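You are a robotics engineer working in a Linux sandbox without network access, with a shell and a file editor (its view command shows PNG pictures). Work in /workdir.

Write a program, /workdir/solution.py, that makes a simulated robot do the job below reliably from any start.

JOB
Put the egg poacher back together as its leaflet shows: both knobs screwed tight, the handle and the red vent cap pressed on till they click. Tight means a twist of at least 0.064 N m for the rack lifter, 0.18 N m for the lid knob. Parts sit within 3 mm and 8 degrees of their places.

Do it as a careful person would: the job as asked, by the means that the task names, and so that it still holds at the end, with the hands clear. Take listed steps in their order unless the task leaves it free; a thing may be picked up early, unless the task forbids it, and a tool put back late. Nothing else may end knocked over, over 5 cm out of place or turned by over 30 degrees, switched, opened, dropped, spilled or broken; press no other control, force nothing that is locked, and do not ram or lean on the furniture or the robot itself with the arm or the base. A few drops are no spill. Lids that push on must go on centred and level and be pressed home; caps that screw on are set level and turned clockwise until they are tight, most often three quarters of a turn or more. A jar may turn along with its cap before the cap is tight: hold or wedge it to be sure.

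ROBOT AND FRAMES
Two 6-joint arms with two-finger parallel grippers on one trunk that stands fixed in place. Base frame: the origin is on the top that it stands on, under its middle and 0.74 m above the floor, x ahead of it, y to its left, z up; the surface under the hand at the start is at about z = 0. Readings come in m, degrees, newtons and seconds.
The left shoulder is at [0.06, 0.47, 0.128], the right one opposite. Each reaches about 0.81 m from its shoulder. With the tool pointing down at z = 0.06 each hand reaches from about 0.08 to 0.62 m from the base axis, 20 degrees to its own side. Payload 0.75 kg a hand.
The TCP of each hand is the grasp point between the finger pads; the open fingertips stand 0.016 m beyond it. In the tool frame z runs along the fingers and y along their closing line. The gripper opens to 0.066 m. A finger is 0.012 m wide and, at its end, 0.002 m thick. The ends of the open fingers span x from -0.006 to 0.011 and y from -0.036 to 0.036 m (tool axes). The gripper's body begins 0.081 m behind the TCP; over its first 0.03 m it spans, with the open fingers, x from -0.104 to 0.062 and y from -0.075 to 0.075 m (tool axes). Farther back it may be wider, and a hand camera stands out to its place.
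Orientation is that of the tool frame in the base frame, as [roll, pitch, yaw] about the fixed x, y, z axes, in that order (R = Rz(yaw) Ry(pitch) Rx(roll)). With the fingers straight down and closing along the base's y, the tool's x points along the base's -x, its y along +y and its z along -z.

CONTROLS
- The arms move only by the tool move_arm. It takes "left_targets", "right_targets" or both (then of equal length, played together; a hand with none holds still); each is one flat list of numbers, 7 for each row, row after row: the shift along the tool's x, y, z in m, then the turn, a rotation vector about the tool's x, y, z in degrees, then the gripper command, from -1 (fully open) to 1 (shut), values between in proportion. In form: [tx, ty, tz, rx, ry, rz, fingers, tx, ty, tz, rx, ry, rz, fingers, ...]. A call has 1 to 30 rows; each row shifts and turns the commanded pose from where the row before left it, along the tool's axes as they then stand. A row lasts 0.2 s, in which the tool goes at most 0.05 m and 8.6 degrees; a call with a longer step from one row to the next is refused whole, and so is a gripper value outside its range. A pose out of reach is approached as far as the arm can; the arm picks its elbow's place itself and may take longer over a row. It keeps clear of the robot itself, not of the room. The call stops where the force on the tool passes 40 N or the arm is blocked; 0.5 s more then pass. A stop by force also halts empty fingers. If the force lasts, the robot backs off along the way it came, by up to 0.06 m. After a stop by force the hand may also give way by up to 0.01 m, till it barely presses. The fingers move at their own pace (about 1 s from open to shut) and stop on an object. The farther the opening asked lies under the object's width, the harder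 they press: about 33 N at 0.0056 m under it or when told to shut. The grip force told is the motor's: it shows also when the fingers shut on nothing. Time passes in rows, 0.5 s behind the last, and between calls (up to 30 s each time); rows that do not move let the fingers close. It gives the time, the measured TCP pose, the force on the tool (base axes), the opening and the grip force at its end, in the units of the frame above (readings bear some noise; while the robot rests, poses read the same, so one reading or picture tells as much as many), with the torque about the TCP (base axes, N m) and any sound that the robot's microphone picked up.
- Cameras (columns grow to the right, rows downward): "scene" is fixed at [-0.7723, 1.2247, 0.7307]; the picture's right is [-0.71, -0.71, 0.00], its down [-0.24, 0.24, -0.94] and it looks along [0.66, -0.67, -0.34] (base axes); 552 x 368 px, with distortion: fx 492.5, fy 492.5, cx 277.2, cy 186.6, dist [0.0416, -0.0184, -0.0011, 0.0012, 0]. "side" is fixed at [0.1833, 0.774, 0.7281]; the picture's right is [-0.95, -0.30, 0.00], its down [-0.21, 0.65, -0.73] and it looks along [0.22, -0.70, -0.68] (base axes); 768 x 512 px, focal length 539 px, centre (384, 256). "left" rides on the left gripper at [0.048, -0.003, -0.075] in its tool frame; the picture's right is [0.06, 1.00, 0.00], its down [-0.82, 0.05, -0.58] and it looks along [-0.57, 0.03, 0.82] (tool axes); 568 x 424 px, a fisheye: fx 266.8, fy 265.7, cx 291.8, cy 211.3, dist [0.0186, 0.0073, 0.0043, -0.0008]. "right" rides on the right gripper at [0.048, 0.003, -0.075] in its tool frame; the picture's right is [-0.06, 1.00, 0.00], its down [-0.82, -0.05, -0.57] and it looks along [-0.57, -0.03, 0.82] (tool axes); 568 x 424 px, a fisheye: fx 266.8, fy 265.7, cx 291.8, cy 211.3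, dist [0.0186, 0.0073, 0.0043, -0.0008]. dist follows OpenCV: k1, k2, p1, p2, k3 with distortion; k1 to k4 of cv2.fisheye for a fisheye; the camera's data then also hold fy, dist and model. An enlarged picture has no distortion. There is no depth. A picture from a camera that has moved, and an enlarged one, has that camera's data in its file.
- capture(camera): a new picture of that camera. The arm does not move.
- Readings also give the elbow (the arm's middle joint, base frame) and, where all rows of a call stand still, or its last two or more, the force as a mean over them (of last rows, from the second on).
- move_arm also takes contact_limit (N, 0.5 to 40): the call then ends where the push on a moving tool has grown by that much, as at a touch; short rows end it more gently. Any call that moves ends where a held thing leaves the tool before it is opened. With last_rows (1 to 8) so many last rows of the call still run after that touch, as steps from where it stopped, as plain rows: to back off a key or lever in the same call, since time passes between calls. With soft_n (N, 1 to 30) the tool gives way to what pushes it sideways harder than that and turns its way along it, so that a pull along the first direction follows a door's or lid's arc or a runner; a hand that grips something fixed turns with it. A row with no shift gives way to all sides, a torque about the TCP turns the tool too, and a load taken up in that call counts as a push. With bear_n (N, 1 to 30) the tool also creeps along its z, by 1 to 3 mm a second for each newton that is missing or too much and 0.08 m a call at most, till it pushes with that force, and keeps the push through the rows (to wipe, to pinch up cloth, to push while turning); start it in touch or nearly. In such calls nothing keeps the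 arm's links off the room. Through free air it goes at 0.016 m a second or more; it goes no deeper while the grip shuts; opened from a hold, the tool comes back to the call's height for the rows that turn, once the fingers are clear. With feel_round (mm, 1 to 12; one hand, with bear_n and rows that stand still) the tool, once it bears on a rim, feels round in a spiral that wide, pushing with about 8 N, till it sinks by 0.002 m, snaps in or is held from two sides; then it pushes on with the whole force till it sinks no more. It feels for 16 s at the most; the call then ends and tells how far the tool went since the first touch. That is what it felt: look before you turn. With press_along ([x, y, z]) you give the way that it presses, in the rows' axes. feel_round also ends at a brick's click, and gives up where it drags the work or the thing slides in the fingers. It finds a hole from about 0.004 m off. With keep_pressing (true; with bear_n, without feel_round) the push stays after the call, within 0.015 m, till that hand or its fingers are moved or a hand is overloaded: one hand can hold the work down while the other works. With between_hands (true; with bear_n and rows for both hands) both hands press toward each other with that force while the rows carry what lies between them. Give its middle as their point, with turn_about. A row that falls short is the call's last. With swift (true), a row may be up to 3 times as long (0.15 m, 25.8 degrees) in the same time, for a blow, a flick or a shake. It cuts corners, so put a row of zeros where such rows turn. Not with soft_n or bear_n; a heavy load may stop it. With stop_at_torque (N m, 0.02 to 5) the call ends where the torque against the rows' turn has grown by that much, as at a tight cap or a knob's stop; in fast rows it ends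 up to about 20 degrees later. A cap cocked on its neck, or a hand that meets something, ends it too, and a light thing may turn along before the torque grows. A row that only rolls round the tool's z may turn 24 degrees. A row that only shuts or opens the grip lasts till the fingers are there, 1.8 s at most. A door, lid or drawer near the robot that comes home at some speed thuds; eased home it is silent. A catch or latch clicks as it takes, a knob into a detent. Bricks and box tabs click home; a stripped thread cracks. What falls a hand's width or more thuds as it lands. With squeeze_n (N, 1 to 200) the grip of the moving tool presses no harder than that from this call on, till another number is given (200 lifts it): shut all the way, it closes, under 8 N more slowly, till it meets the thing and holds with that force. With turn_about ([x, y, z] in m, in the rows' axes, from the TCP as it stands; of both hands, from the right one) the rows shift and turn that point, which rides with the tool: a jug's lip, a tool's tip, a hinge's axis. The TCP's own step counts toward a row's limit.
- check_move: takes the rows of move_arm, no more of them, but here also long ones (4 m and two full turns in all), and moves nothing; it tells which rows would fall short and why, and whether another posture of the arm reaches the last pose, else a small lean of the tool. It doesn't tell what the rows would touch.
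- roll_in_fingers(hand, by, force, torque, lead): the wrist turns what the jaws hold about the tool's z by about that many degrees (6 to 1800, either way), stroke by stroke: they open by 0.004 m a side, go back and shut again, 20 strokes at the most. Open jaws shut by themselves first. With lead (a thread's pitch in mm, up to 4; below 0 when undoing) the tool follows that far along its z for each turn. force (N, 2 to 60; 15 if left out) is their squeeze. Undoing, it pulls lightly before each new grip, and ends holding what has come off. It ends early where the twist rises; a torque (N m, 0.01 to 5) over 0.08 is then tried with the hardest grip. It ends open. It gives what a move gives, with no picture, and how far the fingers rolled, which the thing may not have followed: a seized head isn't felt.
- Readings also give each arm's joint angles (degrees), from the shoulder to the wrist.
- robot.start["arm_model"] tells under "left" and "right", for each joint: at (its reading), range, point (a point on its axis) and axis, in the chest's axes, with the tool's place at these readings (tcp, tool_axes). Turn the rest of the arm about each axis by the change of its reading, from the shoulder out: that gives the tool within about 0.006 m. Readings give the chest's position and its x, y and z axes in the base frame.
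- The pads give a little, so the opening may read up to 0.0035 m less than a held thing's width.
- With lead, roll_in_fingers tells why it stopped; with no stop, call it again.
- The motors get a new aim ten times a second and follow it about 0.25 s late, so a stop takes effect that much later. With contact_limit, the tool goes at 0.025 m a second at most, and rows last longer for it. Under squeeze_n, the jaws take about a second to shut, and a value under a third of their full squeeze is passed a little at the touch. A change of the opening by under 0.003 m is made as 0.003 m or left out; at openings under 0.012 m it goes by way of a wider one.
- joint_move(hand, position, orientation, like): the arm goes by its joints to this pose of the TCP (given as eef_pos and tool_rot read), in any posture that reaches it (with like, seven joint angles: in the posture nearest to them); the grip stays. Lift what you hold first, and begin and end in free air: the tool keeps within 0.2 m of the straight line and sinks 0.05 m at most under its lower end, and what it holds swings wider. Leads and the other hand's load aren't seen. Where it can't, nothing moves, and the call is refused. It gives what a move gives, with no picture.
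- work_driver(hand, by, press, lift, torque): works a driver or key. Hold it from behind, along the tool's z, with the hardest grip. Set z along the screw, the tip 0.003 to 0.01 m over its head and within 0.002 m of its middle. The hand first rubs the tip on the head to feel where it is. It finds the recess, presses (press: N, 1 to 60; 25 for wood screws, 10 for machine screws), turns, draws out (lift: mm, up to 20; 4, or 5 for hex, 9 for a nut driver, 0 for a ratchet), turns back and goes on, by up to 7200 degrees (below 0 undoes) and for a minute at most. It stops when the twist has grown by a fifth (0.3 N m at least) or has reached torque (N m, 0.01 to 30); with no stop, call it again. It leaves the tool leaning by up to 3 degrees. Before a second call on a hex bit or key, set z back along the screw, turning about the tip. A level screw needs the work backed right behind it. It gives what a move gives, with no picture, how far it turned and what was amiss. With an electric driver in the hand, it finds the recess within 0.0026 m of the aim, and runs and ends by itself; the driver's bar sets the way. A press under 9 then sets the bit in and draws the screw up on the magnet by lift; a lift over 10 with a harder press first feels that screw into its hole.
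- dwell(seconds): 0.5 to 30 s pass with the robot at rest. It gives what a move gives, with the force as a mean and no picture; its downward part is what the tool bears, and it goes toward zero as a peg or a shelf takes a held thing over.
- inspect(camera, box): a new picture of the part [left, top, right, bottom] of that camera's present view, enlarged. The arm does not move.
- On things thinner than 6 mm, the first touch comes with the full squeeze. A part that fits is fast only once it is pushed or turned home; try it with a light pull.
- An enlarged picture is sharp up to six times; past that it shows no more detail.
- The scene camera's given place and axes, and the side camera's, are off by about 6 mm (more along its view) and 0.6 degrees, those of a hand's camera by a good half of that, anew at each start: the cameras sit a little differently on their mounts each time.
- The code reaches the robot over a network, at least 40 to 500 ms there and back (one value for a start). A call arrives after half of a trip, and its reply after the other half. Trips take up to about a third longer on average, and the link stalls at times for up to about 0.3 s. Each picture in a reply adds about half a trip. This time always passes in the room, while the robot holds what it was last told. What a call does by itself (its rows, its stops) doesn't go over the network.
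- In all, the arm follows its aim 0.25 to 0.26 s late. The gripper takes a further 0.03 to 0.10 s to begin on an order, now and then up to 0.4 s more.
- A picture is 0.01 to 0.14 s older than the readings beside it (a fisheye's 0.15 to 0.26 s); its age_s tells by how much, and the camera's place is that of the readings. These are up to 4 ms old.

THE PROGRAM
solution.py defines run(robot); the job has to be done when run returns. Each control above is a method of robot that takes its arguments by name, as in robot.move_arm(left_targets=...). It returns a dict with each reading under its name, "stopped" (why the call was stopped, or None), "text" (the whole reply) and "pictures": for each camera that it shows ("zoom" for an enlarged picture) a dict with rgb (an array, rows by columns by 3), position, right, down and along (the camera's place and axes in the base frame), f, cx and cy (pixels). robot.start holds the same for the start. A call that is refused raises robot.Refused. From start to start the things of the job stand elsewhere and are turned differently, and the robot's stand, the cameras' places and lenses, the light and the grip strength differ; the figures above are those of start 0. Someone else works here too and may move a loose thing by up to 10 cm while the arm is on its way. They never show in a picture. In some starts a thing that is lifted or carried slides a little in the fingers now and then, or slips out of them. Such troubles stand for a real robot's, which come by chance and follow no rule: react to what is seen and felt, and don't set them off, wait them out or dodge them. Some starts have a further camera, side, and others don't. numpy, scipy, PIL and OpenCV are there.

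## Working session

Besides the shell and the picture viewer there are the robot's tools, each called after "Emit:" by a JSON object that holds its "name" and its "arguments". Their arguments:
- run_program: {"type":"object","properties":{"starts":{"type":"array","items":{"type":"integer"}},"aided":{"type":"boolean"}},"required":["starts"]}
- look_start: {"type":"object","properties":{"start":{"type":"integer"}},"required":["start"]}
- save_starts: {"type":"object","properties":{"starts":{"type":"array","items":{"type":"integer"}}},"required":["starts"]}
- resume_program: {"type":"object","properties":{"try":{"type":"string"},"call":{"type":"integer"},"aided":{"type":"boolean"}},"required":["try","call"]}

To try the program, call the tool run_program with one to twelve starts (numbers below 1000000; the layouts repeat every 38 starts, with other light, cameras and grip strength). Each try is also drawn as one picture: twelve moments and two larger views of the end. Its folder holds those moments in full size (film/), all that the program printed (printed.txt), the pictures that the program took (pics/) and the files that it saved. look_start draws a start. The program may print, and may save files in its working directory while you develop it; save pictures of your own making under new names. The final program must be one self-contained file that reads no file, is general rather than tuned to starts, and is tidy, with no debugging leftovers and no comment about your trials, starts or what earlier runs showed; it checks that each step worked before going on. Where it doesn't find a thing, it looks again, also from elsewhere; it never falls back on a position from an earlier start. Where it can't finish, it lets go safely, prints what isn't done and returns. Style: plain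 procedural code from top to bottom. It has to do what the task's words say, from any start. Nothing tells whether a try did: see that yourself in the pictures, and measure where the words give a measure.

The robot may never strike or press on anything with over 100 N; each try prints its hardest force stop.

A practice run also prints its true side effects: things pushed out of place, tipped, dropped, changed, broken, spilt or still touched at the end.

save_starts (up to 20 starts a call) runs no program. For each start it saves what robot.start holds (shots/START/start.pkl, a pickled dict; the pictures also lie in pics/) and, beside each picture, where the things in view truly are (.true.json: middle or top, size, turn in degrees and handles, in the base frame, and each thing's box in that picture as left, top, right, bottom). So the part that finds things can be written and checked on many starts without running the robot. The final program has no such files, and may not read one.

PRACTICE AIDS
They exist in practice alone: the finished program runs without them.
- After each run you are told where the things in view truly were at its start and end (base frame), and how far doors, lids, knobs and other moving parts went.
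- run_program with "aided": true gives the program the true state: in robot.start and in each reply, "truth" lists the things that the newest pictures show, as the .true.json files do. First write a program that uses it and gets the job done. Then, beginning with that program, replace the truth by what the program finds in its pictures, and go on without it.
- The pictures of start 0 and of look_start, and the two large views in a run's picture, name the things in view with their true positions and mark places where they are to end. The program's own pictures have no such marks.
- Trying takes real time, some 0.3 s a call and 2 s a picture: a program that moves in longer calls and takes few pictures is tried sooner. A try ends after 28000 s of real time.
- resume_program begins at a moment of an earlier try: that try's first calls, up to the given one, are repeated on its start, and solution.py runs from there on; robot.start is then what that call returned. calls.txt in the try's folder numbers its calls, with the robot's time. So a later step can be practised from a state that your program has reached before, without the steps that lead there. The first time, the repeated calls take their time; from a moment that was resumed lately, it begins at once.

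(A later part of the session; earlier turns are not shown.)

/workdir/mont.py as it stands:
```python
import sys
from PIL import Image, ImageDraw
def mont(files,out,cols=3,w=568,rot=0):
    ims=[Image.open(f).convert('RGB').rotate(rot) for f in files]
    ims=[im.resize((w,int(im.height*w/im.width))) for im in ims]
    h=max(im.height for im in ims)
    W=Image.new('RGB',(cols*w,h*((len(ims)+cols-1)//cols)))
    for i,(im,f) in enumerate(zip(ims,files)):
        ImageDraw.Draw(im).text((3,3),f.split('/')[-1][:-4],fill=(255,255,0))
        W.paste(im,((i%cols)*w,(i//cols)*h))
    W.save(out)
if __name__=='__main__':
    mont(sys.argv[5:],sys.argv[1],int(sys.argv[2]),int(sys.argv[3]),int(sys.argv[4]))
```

Emit:
{"name": "run_program", "arguments": {"starts": [194,195,196,197,198,199,200,201,202,203,204,205]}}

```text
start 194: the program ran to its end; ended at 1827 s after 1237 calls; force stops 0; side effects: none; picture: runs/074_start194/film.png
truly, at the start (base frame, m): poacher pan middle [0.405, -0.001, 0.041], turned -90.0 degrees; poacher rack middle [0.309, -0.299, 0.022], turned 37.0 degrees; poaching cup middle [0.251, 0.372, 0.034], turned 61.0 degrees; poaching cup middle [0.235, 0.213, 0.034], turned -125.0 degrees; poaching cup middle [0.117, 0.002, 0.022], turned -83.0 degrees; poaching cup middle [0.235, 0.009, 0.034], turned -100.0 degrees; poacher lid middle [0.41, 0.25, 0.032], turned -90.0 degrees; finger guard middle [0.205, -0.08, 0.016], turned -90.0 degrees; rack lifter middle [0.265, -0.11, 0.024], turned -90.0 degrees; lid knob middle [0.49, -0.13, 0.027], turned -90.0 degrees; vent cap middle [0.269, 0.441, 0.02], turned -176.0 degrees; poacher handle middle [0.48, -0.261, 0.021], turned -90.0 degrees; poacher board middle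 [0.35, 0.015, 0.006], turned -90.0 degrees; egg poacher leaflet middle [0.644, 0.235, 0.133], turned -90.0 degrees; grease filter leaflet middle [0.644, -0.205, 0.133], turned -90.0 degrees
truly, at the end (base frame, m): poacher pan middle [0.373, -0.037, 0.041], turned -91.0 degrees; poacher rack middle [0.375, -0.019, 0.05], turned 90.0 degrees; poaching cup middle [0.338, 0.016, 0.047], turned 42.0 degrees; poaching cup middle [0.41, 0.016, 0.047], turned -45.0 degrees; poaching cup middle [0.412, -0.056, 0.047], turned -135.0 degrees; poaching cup middle [0.339, -0.056, 0.047], turned 135.0 degrees; poacher lid middle [0.375, -0.02, 0.084], turned -91.0 degrees; finger guard middle [0.375, -0.021, 0.09], turned -98.0 degrees; rack lifter middle [0.375, -0.019, 0.061], turned -92.0 degrees; lid knob middle [0.375, -0.02, 0.108], turned -64.0 degrees; vent cap middle [0.421, -0.021, 0.096], turned 57.0 degrees; poacher handle middle [0.37, -0.2, 0.057], turned -91.0 degrees; egg poacher leaflet middle [0.644, 0.235, 0.133], turned -90.0 degrees; grease filter leaflet middle [0.644, -0.205, 0.133], turned -90.0 degrees; poacher board middle [0.35, 0.015, 0.006], turned -90.0 degrees
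fitting the handle: the fingers did not get round the handle
fitting the guard: the lid is no longer where it was
The egg poacher is put together.

start 195: the program ran to its end; ended at 1466 s after 1109 calls; force stops 0; side effects: none; picture: runs/074_start195/film.png
truly, at the start (base frame, m): poacher pan middle [0.405, -0.001, 0.041], turned -90.0 degrees; poacher rack middle [0.275, -0.25, 0.022], turned -90.0 degrees; poaching cup middle [0.214, 0.356, 0.034], turned 102.0 degrees; poaching cup middle [0.235, 0.213, 0.034], turned -125.0 degrees; poaching cup middle [0.235, 0.111, 0.034], turned -65.0 degrees; poaching cup middle [0.235, 0.009, 0.034], turned -100.0 degrees; poacher lid middle [0.41, 0.25, 0.032], turned -90.0 degrees; finger guard middle [0.118, 0.011, 0.004], turned 19.0 degrees; rack lifter middle [0.265, -0.11, 0.024], turned -90.0 degrees; lid knob middle [0.416, -0.296, 0.027], turned 112.0 degrees; vent cap middle [0.429, 0.373, 0.02], turned 33.0 degrees; poacher handle middle [0.495, -0.263, 0.021], turned 104.0 degrees; poacher board middle [0.35, 0.015, 0.006], turned -90.0 degrees; grease filter leaflet middle [0.644, -0.205, 0.133], turned -90.0 degrees; egg poacher leaflet middle [0.641, 0.272, 0.133], turned -89.0 degrees
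truly, at the end (base frame, m): poacher pan middle [0.369, -0.039, 0.041], turned -88.0 degrees; poacher rack middle [0.368, -0.021, 0.05], turned -88.0 degrees; poaching cup middle [0.331, 0.013, 0.047], turned 48.0 degrees; poaching cup middle [0.403, 0.017, 0.047], turned -42.0 degrees; poaching cup middle [0.335, -0.058, 0.047], turned 135.0 degrees; poaching cup middle [0.406, -0.056, 0.047], turned -134.0 degrees; poacher lid middle [0.367, -0.022, 0.084], turned -88.0 degrees; finger guard middle [0.367, -0.022, 0.09], turned -19.0 degrees; rack lifter middle [0.368, -0.021, 0.061], turned -84.0 degrees; lid knob middle [0.367, -0.022, 0.108], turned 146.0 degrees; vent cap middle [0.413, -0.021, 0.096], turned -11.0 degrees; poacher handle middle [0.373, -0.202, 0.057], turned -89.0 degrees; egg poacher leaflet middle [0.641, 0.272, 0.133], turned -89.0 degrees; grease filter leaflet middle [0.644, -0.205, 0.133], turned -90.0 degrees; poacher board middle [0.35, 0.015, 0.006], turned -90.0 degrees
fitting the rack: the rack slipped out of the fingers
The egg poacher is put together.

start 196: the program ran to its end; ended at 1436 s after 1167 calls; force stops 0; side effects: none; picture: runs/074_start196/film.png
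truly, at the start (base frame, m): poacher pan middle [0.408, 0.001, 0.041], turned -90.0 degrees; poacher rack middle [0.279, -0.3, 0.022], turned -90.0 degrees; poaching cup middle [0.21, 0.36, 0.034], turned -133.0 degrees; poaching cup middle [0.365, 0.474, 0.028], turned 13.0 degrees; poaching cup middle [0.109, 0.11, 0.022], turned -90.0 degrees; poaching cup middle [0.13, 0.025, 0.022], turned -86.0 degrees; poacher lid middle [0.413, 0.252, 0.032], turned -90.0 degrees; finger guard middle [0.104, -0.069, 0.004], turned 88.0 degrees; rack lifter middle [0.332, -0.164, 0.024], turned 10.0 degrees; lid knob middle [0.429, -0.296, 0.027], turned 85.0 degrees; vent cap middle [0.204, 0.231, 0.02], turned 101.0 degrees; poacher handle middle [0.438, -0.147, 0.021], turned 174.0 degrees; poacher board middle [0.353, 0.017, 0.006], turned -90.0 degrees; grease filter leaflet middle [0.644, -0.205, 0.133], turned -90.0 degrees; egg poacher leaflet middle [0.644, 0.235, 0.133], turned -90.0 degrees
truly, at the end (base frame, m): poacher pan middle [0.378, -0.042, 0.041], turned -92.0 degrees; poacher rack middle [0.379, -0.024, 0.05], turned -92.0 degrees; poaching cup middle [0.415, 0.009, 0.047], turned -47.0 degrees; poaching cup middle [0.345, 0.013, 0.047], turned 42.0 degrees; poaching cup middle [0.341, -0.06, 0.047], turned 133.0 degrees; poaching cup middle [0.414, -0.063, 0.047], turned -137.0 degrees; poacher lid middle [0.38, -0.025, 0.084], turned -94.0 degrees; finger guard middle [0.379, -0.025, 0.09], turned 71.0 degrees; rack lifter middle [0.379, -0.024, 0.061], turned 54.0 degrees; lid knob middle [0.38, -0.025, 0.108], turned 93.0 degrees; vent cap middle [0.426, -0.029, 0.096], turned 126.0 degrees; poacher handle middle [0.371, -0.205, 0.057],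 turned -92.0 degrees; egg poacher leaflet middle [0.644, 0.235, 0.133], turned -90.0 degrees; grease filter leaflet middle [0.644, -0.205, 0.133], turned -90.0 degrees; poacher board middle [0.353, 0.017, 0.006], turned -90.0 degrees
The egg poacher is put together.

start 197: the program ran to its end; ended at 1269 s after 1067 calls; force stops 0; side effects: none; picture: runs/074_start197/film.png
truly, at the start (base frame, m): poacher pan middle [0.405, -0.001, 0.041], turned -90.0 degrees; poacher rack middle [0.275, -0.25, 0.022], turned -90.0 degrees; poaching cup middle [0.15, 0.346, 0.022], turned 11.0 degrees; poaching cup middle [0.235, 0.213, 0.034], turned -125.0 degrees; poaching cup middle [0.235, 0.111, 0.034], turned -65.0 degrees; poaching cup middle [0.122, -0.028, 0.022], turned -25.0 degrees; poacher lid middle [0.41, 0.25, 0.032], turned -90.0 degrees; finger guard middle [0.109, 0.148, 0.004], turned 57.0 degrees; rack lifter middle [0.416, -0.158, 0.024], turned -136.0 degrees; lid knob middle [0.49, -0.13, 0.027], turned -90.0 degrees; vent cap middle [0.271, 0.384, 0.02], turned -3.0 degrees; poacher handle middle [0.472, -0.25, 0.021], turned -44.0 degrees; poacher board middle [0.35, 0.015, 0.006], turned -90.0 degrees; egg poacher leaflet middle [0.644, 0.235, 0.133], turned -90.0 degrees; grease filter leaflet middle [0.644, -0.205, 0.133], turned -90.0 degrees
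truly, at the end (base frame, m): poacher pan middle [0.363, -0.022, 0.041], turned -90.0 degrees; poacher rack middle [0.365, -0.005, 0.05], turned -91.0 degrees; poaching cup middle [0.329, 0.032, 0.047], turned 42.0 degrees; poaching cup middle [0.402, 0.03, 0.047], turned -46.0 degrees; poaching cup middle [0.328, -0.042, 0.047], turned 137.0 degrees; poaching cup middle [0.401, -0.042, 0.047], turned -139.0 degrees; poacher lid middle [0.364, -0.004, 0.084], turned -89.0 degrees; finger guard middle [0.364, -0.005, 0.09], turned 114.0 degrees; rack lifter middle [0.365, -0.005, 0.061], turned -108.0 degrees; lid knob middle [0.364, -0.004, 0.108], turned -122.0 degrees; vent cap middle [0.41, -0.004, 0.096], turned 45.0 degrees; poacher handle middle [0.362, -0.185, 0.057], turned -90.0 degrees; egg poacher leaflet middle [0.644, 0.235, 0.133], turned -90.0 degrees; grease filter leaflet middle [0.644, -0.205, 0.133], turned -90.0 degrees; poacher board middle [0.35, 0.015, 0.006], turned -90.0 degrees
fitting the cup: the cup is no longer where it was
The egg poacher is put together.

start 198: the program ran to its end; ended at 1414 s after 1130 calls; force stops 0; side effects: none; picture: runs/074_start198/film.png
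truly, at the start (base frame, m): poacher pan middle [0.405, -0.001, 0.041], turned -90.0 degrees; poacher rack middle [0.273, -0.283, 0.022], turned -116.0 degrees; poaching cup middle [0.143, 0.342, 0.022], turned -123.0 degrees; poaching cup middle [0.235, 0.213, 0.034], turned -125.0 degrees; poaching cup middle [0.235, 0.111, 0.034], turned -65.0 degrees; poaching cup middle [0.119, 0.088, 0.022], turned 36.0 degrees; poacher lid middle [0.41, 0.25, 0.032], turned -90.0 degrees; finger guard middle [0.093, -0.025, 0.004], turned -98.0 degrees; rack lifter middle [0.444, -0.325, 0.024], turned 1.0 degrees; lid knob middle [0.49, -0.13, 0.027], turned -90.0 degrees; vent cap middle [0.27, 0.386, 0.02], turned -165.0 degrees; poacher handle middle [0.48, -0.261, 0.021], turned -90.0 degrees; poacher board middle [0.35, 0.015, 0.006], turned -90.0 degrees; egg poacher leaflet middle [0.641, 0.249, 0.133], turned -90.0 degrees; grease filter leaflet middle [0.644, -0.205, 0.133], turned -90.0 degrees
truly, at the end (base frame, m): poacher pan middle [0.376, -0.038, 0.041], turned -90.0 degrees; poacher rack middle [0.375, -0.02, 0.05], turned -89.0 degrees; poaching cup middle [0.339, 0.014, 0.047], turned 47.0 degrees; poaching cup middle [0.411, 0.016, 0.047], turned -46.0 degrees; poaching cup middle [0.341, -0.058, 0.047], turned 136.0 degrees; poaching cup middle [0.411, -0.056, 0.047], turned -136.0 degrees; poacher lid middle [0.374, -0.021, 0.084], turned -91.0 degrees; finger guard middle [0.374, -0.021, 0.09], turned 37.0 degrees; rack lifter middle [0.375, -0.02, 0.061], turned 48.0 degrees; lid knob middle [0.374, -0.021, 0.108], turned -117.0 degrees; vent cap middle [0.42, -0.022, 0.096], turned 49.0 degrees; poacher handle middle [0.375, -0.201, 0.057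], turned -91.0 degrees; egg poacher leaflet middle [0.641, 0.249, 0.133], turned -90.0 degrees; grease filter leaflet middle [0.644, -0.205, 0.133], turned -90.0 degrees; poacher board middle [0.35, 0.015, 0.006], turned -90.0 degrees
fitting the rack: the rack is no longer where it was
fitting the rack: the rack slipped out of the fingers
The egg poacher is put together.

start 199: the program ran to its end; ended at 1233 s after 1038 calls; force stops 0; side effects: none; picture: runs/074_start199/film.png
truly, at the start (base frame, m): poacher pan middle [0.405, -0.051, 0.041], turned -90.0 degrees; poacher rack middle [0.275, -0.3, 0.022], turned -90.0 degrees; poaching cup middle [0.207, 0.311, 0.034], turned -25.0 degrees; poaching cup middle [0.235, 0.163, 0.034], turned -125.0 degrees; poaching cup middle [0.129, -0.006, 0.022], turned -78.0 degrees; poaching cup middle [0.235, -0.041, 0.034], turned -100.0 degrees; poacher lid middle [0.41, 0.2, 0.032], turned -90.0 degrees; finger guard middle [0.205, -0.13, 0.016], turned -90.0 degrees; rack lifter middle [0.11, -0.179, 0.012], turned 179.0 degrees; lid knob middle [0.424, -0.27, 0.027], turned 125.0 degrees; vent cap middle [0.287, 0.356, 0.02], turned -125.0 degrees; poacher handle middle [0.48, -0.311, 0.021], turned -90.0 degrees; poacher board middle [0.35, -0.035, 0.006], turned -90.0 degrees; egg poacher leaflet middle [0.644, 0.185, 0.133], turned -90.0 degrees; grease filter leaflet middle [0.644, -0.255, 0.133], turned -90.0 degrees
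truly, at the end (base frame, m): poacher pan middle [0.399, -0.057, 0.041], turned -89.0 degrees; poacher rack middle [0.4, -0.04, 0.05], turned -91.0 degrees; poaching cup middle [0.363, -0.003, 0.047], turned 41.0 degrees; poaching cup middle [0.437, -0.005, 0.047], turned -46.0 degrees; poaching cup middle [0.363, -0.077, 0.047], turned 134.0 degrees; poaching cup middle [0.436, -0.078, 0.047], turned -136.0 degrees; poacher lid middle [0.4, -0.041, 0.084], turned -89.0 degrees; finger guard middle [0.4, -0.042, 0.09], turned -114.0 degrees; rack lifter middle [0.4, -0.04, 0.061], turned 60.0 degrees; lid knob middle [0.4, -0.041, 0.108], turned 124.0 degrees; vent cap middle [0.446, -0.04, 0.096], turned -89.0 degrees; poacher handle middle [0.402, -0.22, 0.057], turned -89.0 degrees; grease filter leaflet middle [0.644, -0.255, 0.133], turned -90.0 degrees; egg poacher leaflet middle [0.644, 0.185, 0.133], turned -90.0 degrees; poacher board middle [0.35, -0.035, 0.006], turned -90.0 degrees
The egg poacher is put together.

start 200: the program ran to its end; ended at 1416 s after 994 calls; force stops 0; side effects: none; picture: runs/074_start200/film.png
truly, at the start (base frame, m): poacher pan middle [0.405, -0.001, 0.041], turned -90.0 degrees; poacher rack middle [0.275, -0.25, 0.022], turned -90.0 degrees; poaching cup middle [0.2, 0.324, 0.034], turned 54.0 degrees; poaching cup middle [0.235, 0.213, 0.034], turned -125.0 degrees; poaching cup middle [0.117, -0.051, 0.022], turned -159.0 degrees; poaching cup middle [0.235, 0.009, 0.034], turned -100.0 degrees; poacher lid middle [0.41, 0.25, 0.032], turned -90.0 degrees; finger guard middle [0.205, -0.08, 0.016], turned -90.0 degrees; rack lifter middle [0.265, -0.1, 0.024], turned -44.0 degrees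; lid knob middle [0.423, -0.251, 0.027], turned 34.0 degrees; vent cap middle [0.305, 0.445, 0.02], turned -142.0 degrees; poacher handle middle [0.494, -0.285, 0.021], turned -91.0 degrees; poacher board middle [0.35, 0.015, 0.006], turned -90.0 degrees; grease filter leaflet middle [0.644, -0.205, 0.133], turned -90.0 degrees; egg poacher leaflet middle [0.644, 0.235, 0.133], turned -90.0 degrees
truly, at the end (base frame, m): poacher pan middle [0.378, -0.041, 0.041], turned -97.0 degrees; poacher rack middle [0.38, -0.023, 0.05], turned -97.0 degrees; poaching cup middle [0.35, 0.017, 0.047], turned 36.0 degrees; poaching cup middle [0.421, 0.008, 0.047], turned -53.0 degrees; poaching cup middle [0.411, -0.063, 0.047], turned -142.0 degrees; poaching cup middle [0.34, -0.053, 0.047], turned 130.0 degrees; poacher lid middle [0.381, -0.024, 0.084], turned -96.0 degrees; finger guard middle [0.381, -0.024, 0.09], turned -103.0 degrees; rack lifter middle [0.38, -0.023, 0.061], turned -55.0 degrees; lid knob middle [0.381, -0.024, 0.108], turned 44.0 degrees; vent cap middle [0.427, -0.029, 0.096], turned -116.0 degrees; poacher handle middle [0.358, -0.203, 0.057], turned -97.0 degrees; egg poacher leaflet middle [0.644, 0.235, 0.133], turned -90.0 degrees; grease filter leaflet middle [0.644, -0.205, 0.133], turned -90.0 degrees; poacher board middle [0.35, 0.015, 0.006], turned -90.0 degrees
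The egg poacher is put together.

start 201: the program ran to its end; ended at 1554 s after 1187 calls; force stops 0; side effects: none; picture: runs/074_start201/film.png
truly, at the start (base frame, m): poacher pan middle [0.404, 0.026, 0.041], turned -90.0 degrees; poacher rack middle [0.326, -0.283, 0.022], turned -179.0 degrees; poaching cup middle [0.206, 0.413, 0.034], turned 150.0 degrees; poaching cup middle [0.234, 0.239, 0.034], turned -125.0 degrees; poaching cup middle [0.113, 0.127, 0.022], turned 68.0 degrees; poaching cup middle [0.235, 0.035, 0.034], turned -100.0 degrees; poacher lid middle [0.409, 0.277, 0.032], turned -90.0 degrees; finger guard middle [0.205, -0.054, 0.016], turned -90.0 degrees; rack lifter middle [0.199, -0.142, 0.024], turned 109.0 degrees; lid knob middle [0.358, -0.147, 0.027], turned -137.0 degrees; vent cap middle [0.35, 0.45, 0.02], turned -69.0 degrees; poacher handle middle [0.48, -0.234, 0.021], turned -90.0 degrees; poacher board middle [0.349, 0.041, 0.006], turned -90.0 degrees; grease filter leaflet middle [0.644, -0.205, 0.133], turned -90.0 degrees; egg poacher leaflet middle [0.644, 0.235, 0.133], turned -90.0 degrees
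truly, at the end (base frame, m): poacher pan middle [0.364, -0.038, 0.041], turned -92.0 degrees; poacher rack middle [0.364, -0.025, 0.05], turned 179.0 degrees; poaching cup middle [0.327, 0.013, 0.047], turned 41.0 degrees; poaching cup middle [0.401, 0.012, 0.047], turned -47.0 degrees; poaching cup middle [0.328, -0.06, 0.047], turned 134.0 degrees; poaching cup middle [0.4, -0.062, 0.047], turned -134.0 degrees; poacher lid middle [0.366, -0.021, 0.084], turned -92.0 degrees; finger guard middle [0.366, -0.021, 0.09], turned -103.0 degrees; rack lifter middle [0.364, -0.025, 0.061], turned 93.0 degrees; lid knob middle [0.366, -0.021, 0.108], turned -138.0 degrees; vent cap middle [0.412, -0.022, 0.096], turned -117.0 degrees; poacher handle middle [0.359, -0.201, 0.057], turned -92.0 degrees; egg poacher leaflet middle [0.644, 0.235, 0.133], turned -90.0 degrees; grease filter leaflet middle [0.644, -0.205, 0.133], turned -90.0 degrees; poacher board middle [0.35, 0.042, 0.006], turned -90.0 degrees
The egg poacher is put together.

start 202: the program ran to its end; ended at 1259 s after 1015 calls; force stops 0; side effects: none; picture: runs/074_start202/film.png
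truly, at the start (base frame, m): poacher pan middle [0.405, -0.001, 0.041], turned -90.0 degrees; poacher rack middle [0.275, -0.25, 0.022], turned -90.0 degrees; poaching cup middle [0.234, 0.361, 0.034], turned 117.0 degrees; poaching cup middle [0.202, 0.233, 0.034], turned -15.0 degrees; poaching cup middle [0.235, 0.111, 0.034], turned -65.0 degrees; poaching cup middle [0.115, 0.109, 0.022], turned -154.0 degrees; poacher lid middle [0.41, 0.25, 0.032], turned -90.0 degrees; finger guard middle [0.205, -0.08, 0.016], turned -90.0 degrees; rack lifter middle [0.436, -0.291, 0.024], turned -175.0 degrees; lid knob middle [0.434, -0.159, 0.027], turned -133.0 degrees; vent cap middle [0.402, 0.385, 0.02], turned -56.0 degrees; poacher handle middle [0.503, -0.309, 0.021], turned -91.0 degrees; poacher board middle [0.35, 0.015, 0.006], turned -90.0 degrees; grease filter leaflet middle [0.644, -0.205, 0.133], turned -90.0 degrees; egg poacher leaflet middle [0.644, 0.235, 0.133], turned -90.0 degrees
truly, at the end (base frame, m): poacher pan middle [0.376, -0.041, 0.041], turned -92.0 degrees; poacher rack middle [0.377, -0.024, 0.05], turned -95.0 degrees; poaching cup middle [0.345, 0.013, 0.047], turned 41.0 degrees; poaching cup middle [0.416, 0.009, 0.047], turned -51.0 degrees; poaching cup middle [0.34, -0.057, 0.047], turned 129.0 degrees; poaching cup middle [0.411, -0.064, 0.047], turned -140.0 degrees; poacher lid middle [0.378, -0.024, 0.084], turned -91.0 degrees; finger guard middle [0.378, -0.025, 0.09], turned -78.0 degrees; rack lifter middle [0.377, -0.024, 0.061], turned -148.0 degrees; lid knob middle [0.378, -0.024, 0.108], turned -52.0 degrees; vent cap middle [0.424, -0.025, 0.096], turned -89.0 degrees; poacher handle middle [0.371, -0.204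, 0.057], turned -92.0 degrees; egg poacher leaflet middle [0.644, 0.235, 0.133], turned -90.0 degrees; grease filter leaflet middle [0.644, -0.205, 0.133], turned -90.0 degrees; poacher board middle [0.35, 0.015, 0.006], turned -90.0 degrees
The egg poacher is put together.

start 203: the program ran to its end; ended at 1572 s after 1026 calls; force stops 0; side effects: none; picture: runs/074_start203/film.png
truly, at the start (base frame, m): poacher pan middle [0.409, 0.028, 0.041], turned -90.0 degrees; poacher rack middle [0.272, -0.319, 0.022], turned -47.0 degrees; poaching cup middle [0.212, 0.351, 0.034], turned 127.0 degrees; poaching cup middle [0.239, 0.241, 0.034], turned -125.0 degrees; poaching cup middle [0.112, 0.164, 0.022], turned 133.0 degrees; poaching cup middle [0.128, 0.006, 0.022], turned 95.0 degrees; poacher lid middle [0.414, 0.279, 0.032], turned -90.0 degrees; finger guard middle [0.209, -0.051, 0.016], turned -90.0 degrees; rack lifter middle [0.443, -0.326, 0.024], turned -27.0 degrees; lid knob middle [0.494, -0.102, 0.027], turned -90.0 degrees; vent cap middle [0.297, 0.405, 0.02], turned 35.0 degrees; poacher handle middle [0.484, -0.232, 0.021], turned -90.0 degrees; poacher board middle [0.354, 0.044, 0.006], turned -90.0 degrees; grease filter leaflet middle [0.644, -0.205, 0.133], turned -90.0 degrees; egg poacher leaflet middle [0.644, 0.235, 0.133], turned -90.0 degrees
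truly, at the end (base frame, m): poacher pan middle [0.369, -0.038, 0.041], turned -93.0 degrees; poacher rack middle [0.369, -0.022, 0.05], turned -93.0 degrees; poaching cup middle [0.335, 0.016, 0.047], turned 43.0 degrees; poaching cup middle [0.406, 0.012, 0.047], turned -45.0 degrees; poaching cup middle [0.33, -0.056, 0.047], turned 133.0 degrees; poaching cup middle [0.404, -0.061, 0.047], turned -139.0 degrees; poacher lid middle [0.369, -0.022, 0.084], turned -95.0 degrees; finger guard middle [0.368, -0.022, 0.09], turned -103.0 degrees; rack lifter middle [0.369, -0.022, 0.061], turned -2.0 degrees; lid knob middle [0.369, -0.022, 0.108], turned -38.0 degrees; vent cap middle [0.415, -0.026, 0.096], turned 62.0 degrees; poacher handle middle [0.36, -0.201, 0.057], turned -93.0 degrees; egg poacher leaflet middle [0.644, 0.235, 0.133], turned -90.0 degrees; grease filter leaflet middle [0.644, -0.205, 0.133], turned -90.0 degrees; poacher board middle [0.354, 0.044, 0.006], turned -90.0 degrees
The egg poacher is put together.

start 204: the program ran to its end; ended at 756 s after 602 calls; force stops 0; side effects: none; picture: runs/074_start204/film.png
truly, at the start (base frame, m): poacher pan middle [0.405, -0.001, 0.041], turned -90.0 degrees; poacher rack middle [0.275, -0.25, 0.022], turned -90.0 degrees; poaching cup middle [0.156, 0.319, 0.028], turned -65.0 degrees; poaching cup middle [0.235, 0.213, 0.034], turned -125.0 degrees; poaching cup middle [0.122, 0.087, 0.022], turned 65.0 degrees; poaching cup middle [0.235, 0.009, 0.034], turned -100.0 degrees; poacher lid middle [0.425, 0.336, 0.032], turned 179.0 degrees; finger guard middle [0.088, -0.043, 0.004], turned -65.0 degrees; rack lifter middle [0.199, -0.131, 0.024], turned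 -171.0 degrees; lid knob middle [0.41, -0.182, 0.027], turned 108.0 degrees; vent cap middle [0.282, 0.468, 0.008], turned -31.0 degrees; poacher handle middle [0.47, -0.339, 0.021], turned -74.0 degrees; poacher board middle [0.35, 0.015, 0.006], turned -90.0 degrees; grease filter leaflet middle [0.644, -0.205, 0.133], turned -90.0 degrees; egg poacher leaflet middle [0.644, 0.235, 0.133], turned -90.0 degrees
truly, at the end (base frame, m): poacher pan middle [0.336, -0.022, 0.041], turned -90.0 degrees; poacher rack middle [0.335, -0.004, 0.05], turned -90.0 degrees; poaching cup middle [0.155, 0.319, 0.028], turned -65.0 degrees; poaching cup middle [0.235, 0.213, 0.034], turned -125.0 degrees; poaching cup middle [0.122, 0.087, 0.022], turned 65.0 degrees; poaching cup middle [0.201, 0.015, 0.034], turned -87.0 degrees; poacher lid middle [0.425, 0.336, 0.032], turned 180.0 degrees; finger guard middle [0.088, -0.043, 0.004], turned -65.0 degrees; rack lifter middle [0.199, -0.131, 0.024], turned -171.0 degrees; lid knob middle [0.494, -0.031, 0.028], turned 125.0 degrees; vent cap middle [0.282, 0.468, 0.008], turned -31.0 degrees; poacher handle middle [0.249, -0.256, 0.021], turned -135.0 degrees; egg poacher leaflet middle [0.644, 0.235, 0.133], turned -90.0 degrees; grease filter leaflet middle [0.644, -0.205, 0.133], turned -90.0 degrees; poacher board middle [0.35, 0.015, 0.006], turned -90.0 degrees
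fitting the handle: the handle slipped out of the fingers
fitting the handle: the handle did not click
fitting the handle: the pan is no longer where it was
fitting the handle: the handle did not click
fitting the handle: the pan is no longer where it was
Stopped: fitting the handle could not be done. Not done: the handle, the cups, the rack lifter, the lid, the vent cap, the finger guard, the lid knob.

start 205: the program ran to its end; ended at 1520 s after 1084 calls; force stops 0; side effects: none; picture: runs/074_start205/film.png
truly, at the start (base frame, m): poacher pan middle [0.399, -0.004, 0.041], turned -90.0 degrees; poacher rack middle [0.308, -0.296, 0.022], turned -134.0 degrees; poaching cup middle [0.236, 0.363, 0.034], turned -60.0 degrees; poaching cup middle [0.229, 0.21, 0.034], turned -125.0 degrees; poaching cup middle [0.229, 0.108, 0.034], turned -65.0 degrees; poaching cup middle [0.229, 0.006, 0.034], turned -100.0 degrees; poacher lid middle [0.404, 0.247, 0.032], turned -90.0 degrees; finger guard middle [0.105, 0.005, 0.004], turned -147.0 degrees; rack lifter middle [0.211, -0.125, 0.024], turned 41.0 degrees; lid knob middle [0.484, -0.133, 0.027], turned -90.0 degrees; vent cap middle [0.293, 0.439, 0.02], turned 47.0 degrees; poacher handle middle [0.474, -0.264, 0.021], turned -90.0 degrees; poacher board middle [0.344, 0.012, 0.006], turned -90.0 degrees; grease filter leaflet middle [0.644, -0.205, 0.133], turned -90.0 degrees; egg poacher leaflet middle [0.644, 0.235, 0.133], turned -90.0 degrees
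truly, at the end (base frame, m): poacher pan middle [0.372, -0.041, 0.041], turned -93.0 degrees; poacher rack middle [0.373, -0.023, 0.05], turned -91.0 degrees; poaching cup middle [0.338, 0.013, 0.047], turned 44.0 degrees; poaching cup middle [0.41, 0.012, 0.047], turned -47.0 degrees; poaching cup middle [0.336, -0.059, 0.047], turned 136.0 degrees; poaching cup middle [0.409, -0.061, 0.047], turned -137.0 degrees; poacher lid middle [0.374, -0.023, 0.084], turned -93.0 degrees; finger guard middle [0.374, -0.022, 0.09], turned -41.0 degrees; rack lifter middle [0.373, -0.023, 0.061], turned 39.0 degrees; lid knob middle [0.374, -0.023, 0.108], turned -115.0 degrees; vent cap middle [0.42, -0.025, 0.096], turned 89.0 degrees; poacher handle middle [0.366, -0.204, 0.057], turned -92.0 degrees; egg poacher leaflet middle [0.644, 0.235, 0.133], turned -90.0 degrees; grease filter leaflet middle [0.644, -0.205, 0.133], turned -90.0 degrees
The egg poacher is put together.
```

```bash
cd /workdir; ls runs/074_start204/pics | grep png | sed -n '19,200p' | tr '\n' ' '; sed -n 1,400p src/20_motion.py | sed -n '60,161p'
```

```text
058_zoom.png 062_zoom.png 067_zoom.png 071_zoom.png 076_zoom.png 097_zoom.png 104_zoom.png 106_zoom.png 114_zoom.png 125_zoom.png 133_zoom.png 136_zoom.png 141_zoom.png 144_zoom.png 150_zoom.png 165_zoom.png 170_zoom.png 187_right.png 212_zoom.png 216_zoom.png 222_zoom.png 225_zoom.png 230_zoom.png 245_zoom.png 254_zoom.png 257_zoom.png 262_zoom.png 266_zoom.png 269_zoom.png 274_right.png 277_right.png 280_right.png 286_zoom.png 289_zoom.png 295_zoom.png 311_zoom.png 319_zoom.png 332_zoom.png 337_zoom.png 341_zoom.png 356_zoom.png 363_zoom.png 365_zoom.png 371_zoom.png 420_zoom.png 424_zoom.png 428_zoom.png 432_zoom.png 435_zoom.png 440_zoom.png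 457_zoom.png 463_zoom.png 465_zoom.png 489_zoom.png 492_zoom.png 496_zoom.png 500_zoom.png 504_zoom.png 509_zoom.png 524_zoom.png 530_zoom.png 532_zoom.png 541_zoom.png 586_zoom.png 590_zoom.png 593_zoom.png 598_zoom.png 601_zoom.png 606_zoom.png 623_zoom.png 629_zoom.png 632_zoom.png 
def path_between(hand, a, b, count):
    """Poses from one polar pose to another; they bend out round the wall."""
    between = [off_wall(hand, from_polar(hand, p)) for p in np.linspace(a, b, count + 1)[1:-1]]
    return [from_polar(hand, a), *between, from_polar(hand, b)]


def steps_to(hand, goal, pace):
    """The steps to a pose; they swing round the shoulder and never cross the wrist's stop."""
    a = polar(hand, read_pose(state.reply, hand))
    b = polar(hand, with_offsets(hand, goal, -state.arm[hand].offsets))
    d = b - a
    length = norm(np.array([d[0] * max(a[1], b[1]), d[1], d[2]]))
    angle = norm(np.array([d[3], d[4], abs(d[0] + d[5])])) + abs(d[0]) * norm(b[3:5])
    path, steps = path_between(hand, a, b, int(max(length / pace, angle / (7.5 * DEG))) + 1), []
    for here, there in zip(path, path[1:]):
        step = inverse(here) @ there
        count = int(norm(place_of(step)) / 0.045) + 1
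        part = shift(place_of(step) / count)
        steps += [part] * (count - 1) + [part @ turn(rotation_vector(step))]
    return steps


def move(hand, goal, within=5 * MM, pace=0.04, tries=4):
    """Goes to a pose, making up for the joints' friction till the tool is near enough."""
    for _ in range(tries):
        if not send(hand, steps_to(hand, goal, pace)):
            raise Trouble(f"the {hand} arm was stopped: {state.reply['stopped']}")
        miss = inverse(goal) @ tool(hand)
        if norm(place_of(miss)) < within and norm(rotation_vector(miss)) < 1.5 * DEG:
            break


def nudge(hand, by, rotate=(0, 0, 0), rows=1, **options):
    """Shifts and turns the tool a little (base axes); tells whether that ran to its end."""
    axes = tool(hand)[:3, :3].T
    step = shift(axes @ by / rows) @ turn(axes @ rotate / rows)
    return send(hand, [step] * rows, **options)


def grip_for(width):
    return max(1 - 2 * width / FULL_OPENING, -1.0)


def set_fingers(hand, width):
    state.arm[hand].grip = grip_for(width)
    send(hand, [np.eye(4)] * 2)


def correction(hand, goal):
    """The shift and the turn (base axes) that the tool lacks to this pose."""
    now = tool(hand)
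    return place_of(goal) - place_of(now), rotation_vector(goal @ inverse(now))


def height_over(hand, goal):
    return tool(hand)[2, 3] - goal[2, 3]


def centre_on(hand, goal, within=0.5 * MM, tries=6, up=UP):
    """Brings the tool onto the line that goes up from the goal; its height may drift."""
    for _ in range(tries):
        by, rotate = correction(hand, goal)
        aside = by - up * (by @ up)
        if norm(aside) < within and norm(rotate) < 1.2 * DEG:
            break
        nudge(hand, 0.7 * aside, 0.4 * rotate)


def sink_to(hand, goal, short=1.2 * MM, most=25, up=UP):
    """Lowers the tool to the goal in small corrected steps; tells whether it got that low."""
    for _ in range(most):
        by, rotate = correction(hand, goal)
        left = -by @ up
        if left < short:
            return True
        step = 0.6 * (by + left * up) - np.clip(0.5 * left, 2 * MM, 0.012) * up
        if state.reply[hand + "_wrist_force"][2] > 14 or not nudge(hand, step, 0.3 * rotate, rows=2):
            break
    return False


def relax(hand, keep=0.0):
    """Takes back the push that the soft arm has stored (all but keep), so that it stays put when it lets go."""
    for _ in range(5):
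        push = state.reply[hand + "_wrist_force"][2] - keep
        if push < 2.0:
            break
        nudge(hand, np.array([0, 0, min(0.65 * MM * push, 0.012)]))


def wrist_roll(hand):
    return joints_for(hand, read_pose(state.reply, hand))[5]


def roll_to(hand, angle, pace, **options):
    """Rolls the wrist alone; clockwise from above is toward larger angles."""
    way = angle - wrist_roll(hand)
    count = int(abs(way) / pace) + 1
    return send(hand, [spin(way / count)] * count, **options)
```

View /workdir/runs/074_start204/film.png

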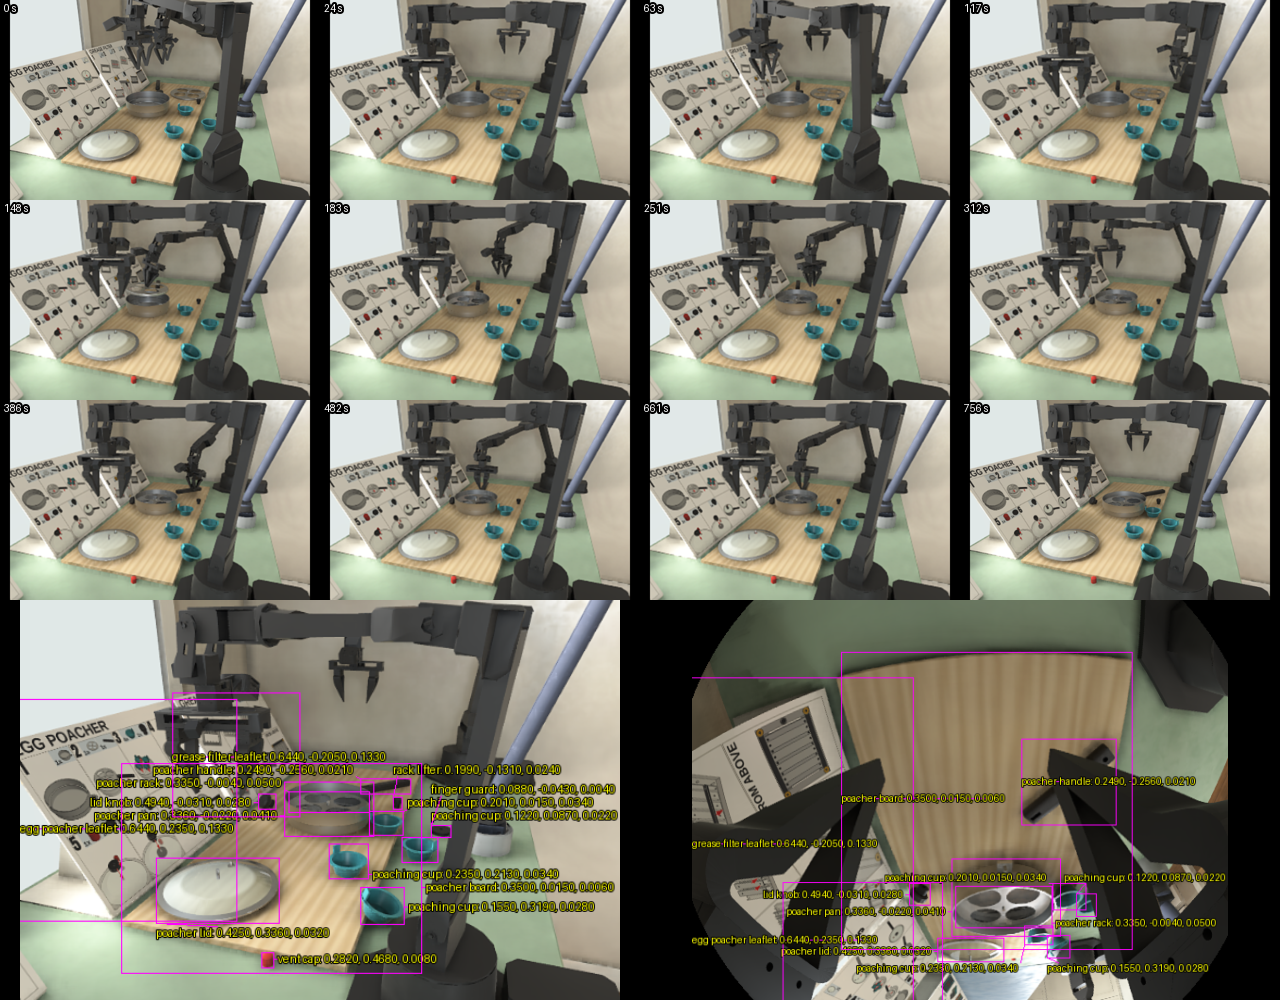

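```bash
cd /workdir; python3 mont.py tmp/a.png 8 250 0 runs/074_start204/pics/{150,165,170,212,216,222,225,230,245,254,257,262,266,269,286,289,295,311,319,332,337,341,356,363,365,371,420,424,428,432,435,440,457,463,465,489,492,496,500,504,509,524,530,532,541,586,590,593,598,601,606,623,629,632}_zoom.png
```

```text
(no output)
```

View /workdir/tmp/a.png

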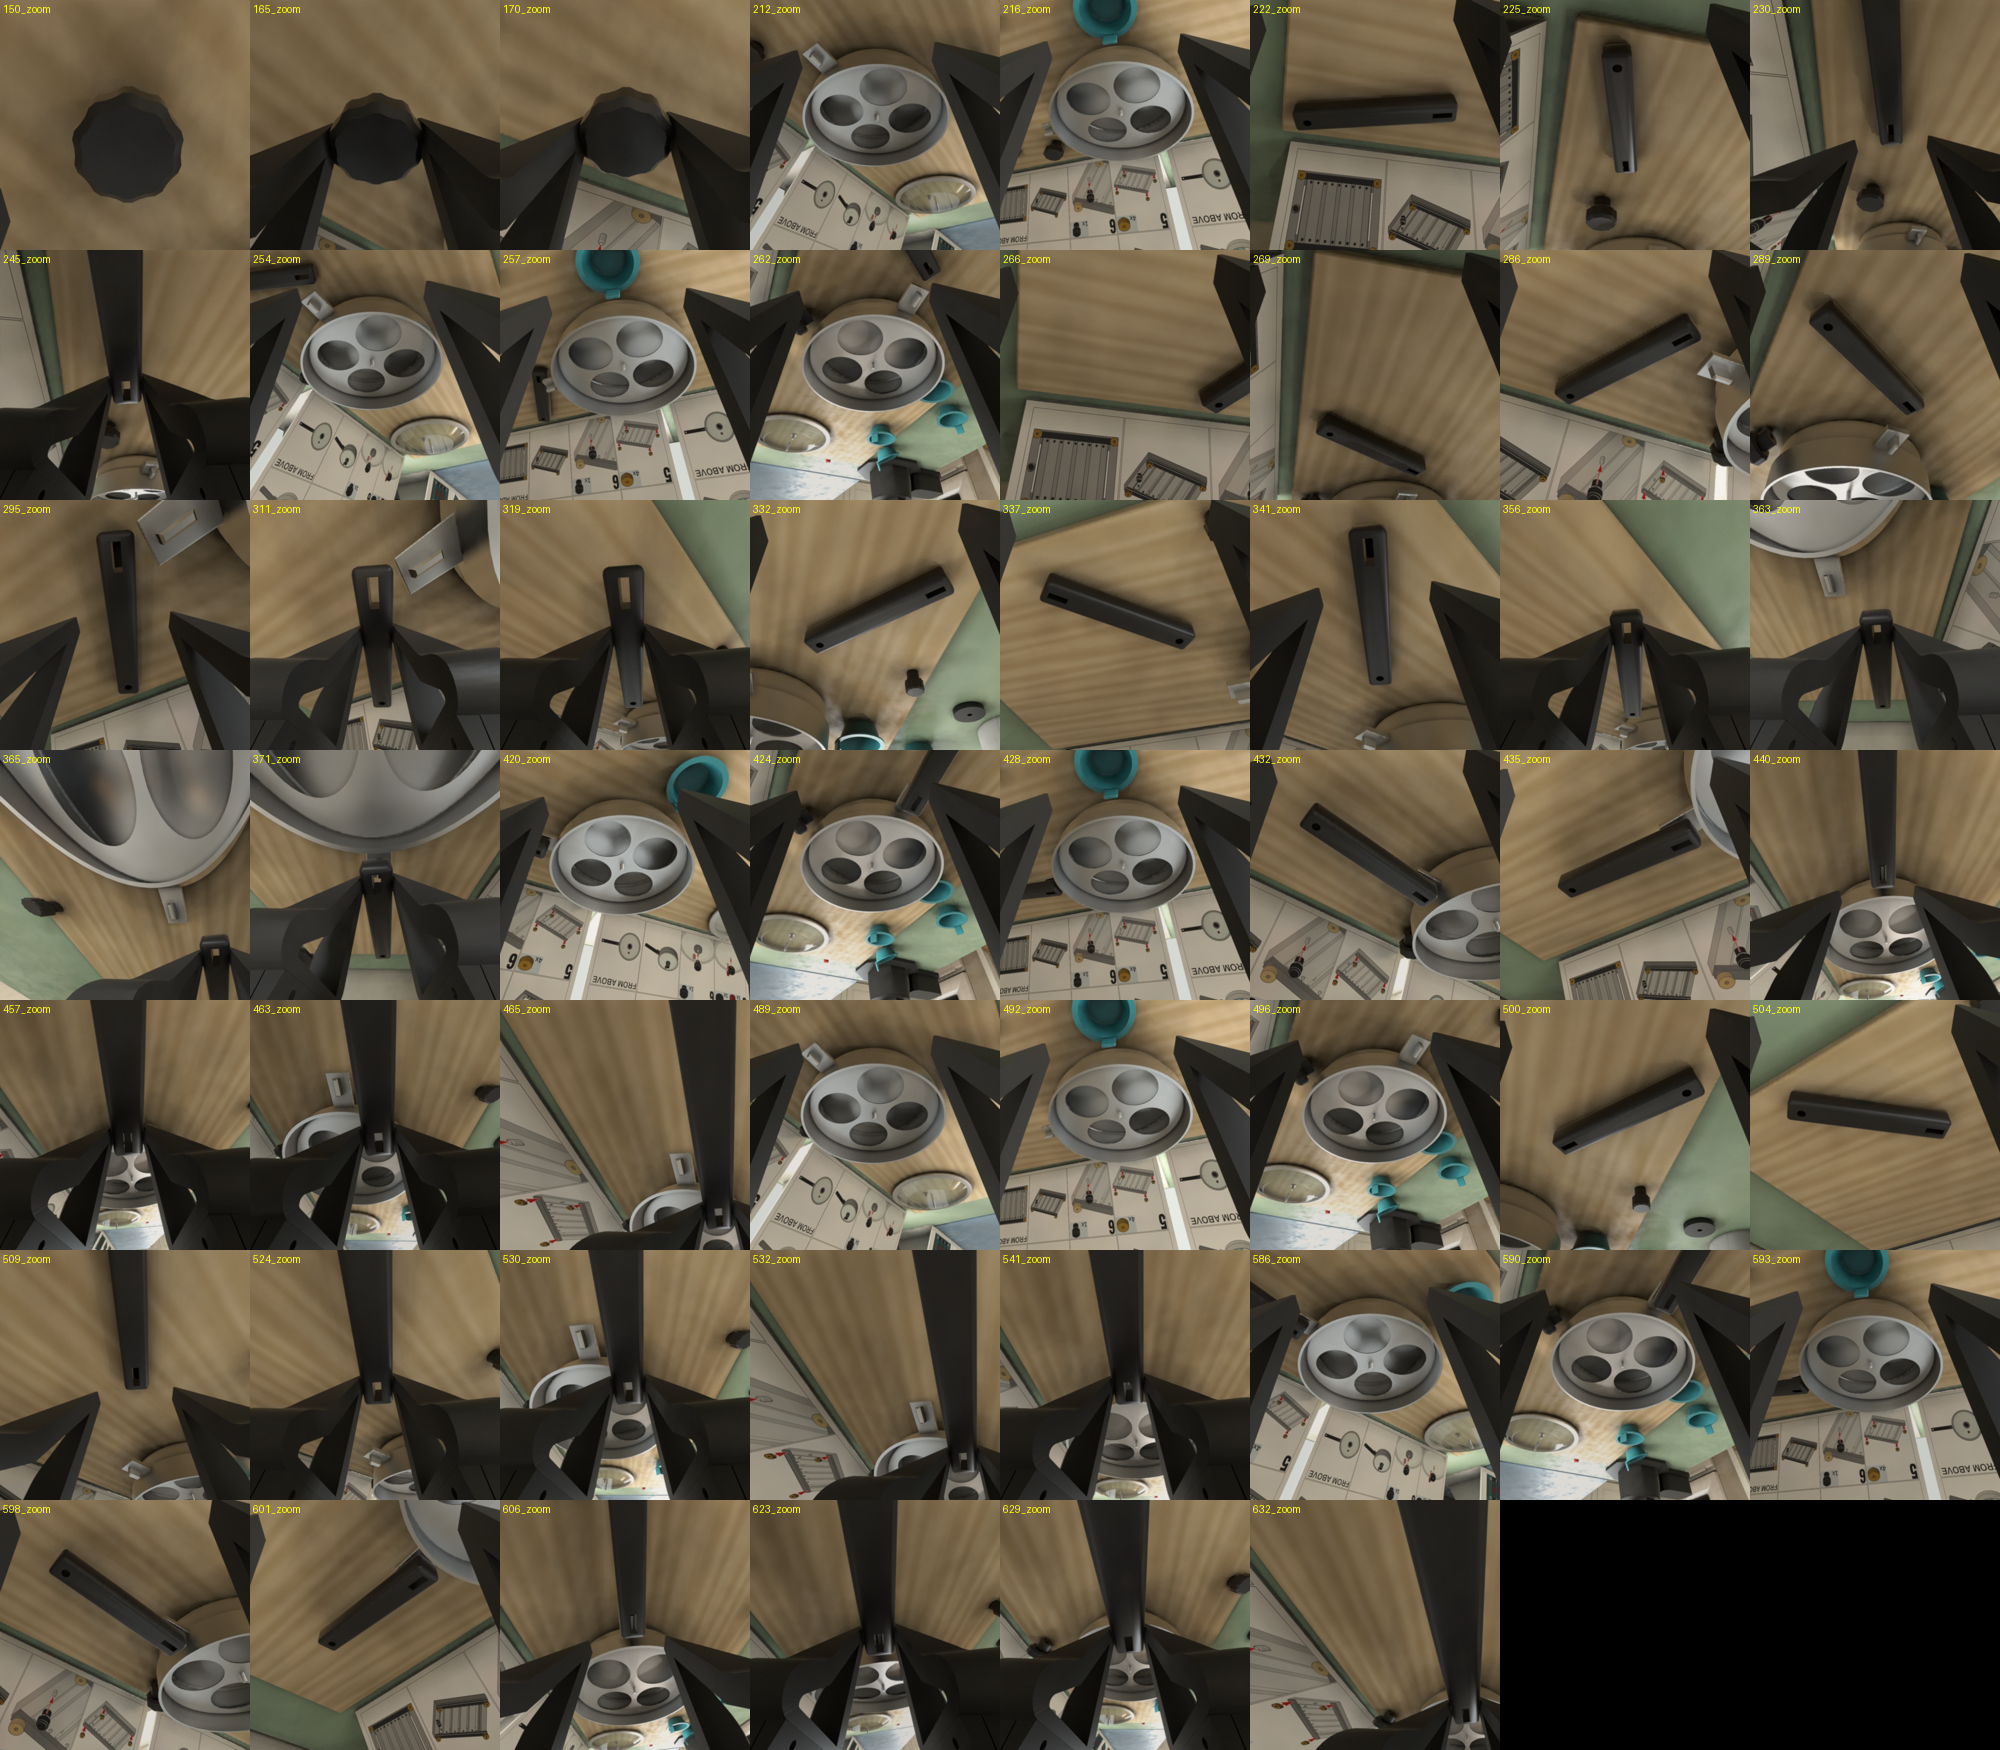

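Emit:
{"name": "save_starts", "arguments": {"starts": [204]}}

```text
shots/204: start.pkl, pics/000_scene.true.json, pics/000_right.true.json, pics/000_left.true.json, pics/000_side.true.json
```

```bash
cd /workdir; python3 mont.py tmp/a.png 4 450 0 runs/074_start204/pics/{222,225,230,245,500,289,509,524}_zoom.png; python3 - <<'EOF'
import cv2,numpy as np
a=cv2.imread('/workdir/tmp/a.png'); cv2.imwrite('/workdir/tmp/a.png',(255*(a/255.)**.5).astype(np.uint8))
EOF
grep -n "inspect" runs/074_start204/calls.txt | awk -F: '{print $2}' | awk '{printf "%s ",$1}'; cat build.sh
```

```text
47 50 54 57 61 80 86 88 95 105 112 115 119 122 127 141 146 184 188 193 196 201 215 223 226 230 234 237 252 255 261 276 283 296 300 304 319 325 327 333 380 384 387 391 394 399 415 421 423 446 449 453 457 460 465 480 486 488 496 540 544 547 551 554 559 576 582 584 #!/bin/bash
cd /workdir; cat src/*.py > core.py; cat core.py "$@" > solution.py; python3 -c "import ast;ast.parse(open('solution.py').read())"
```

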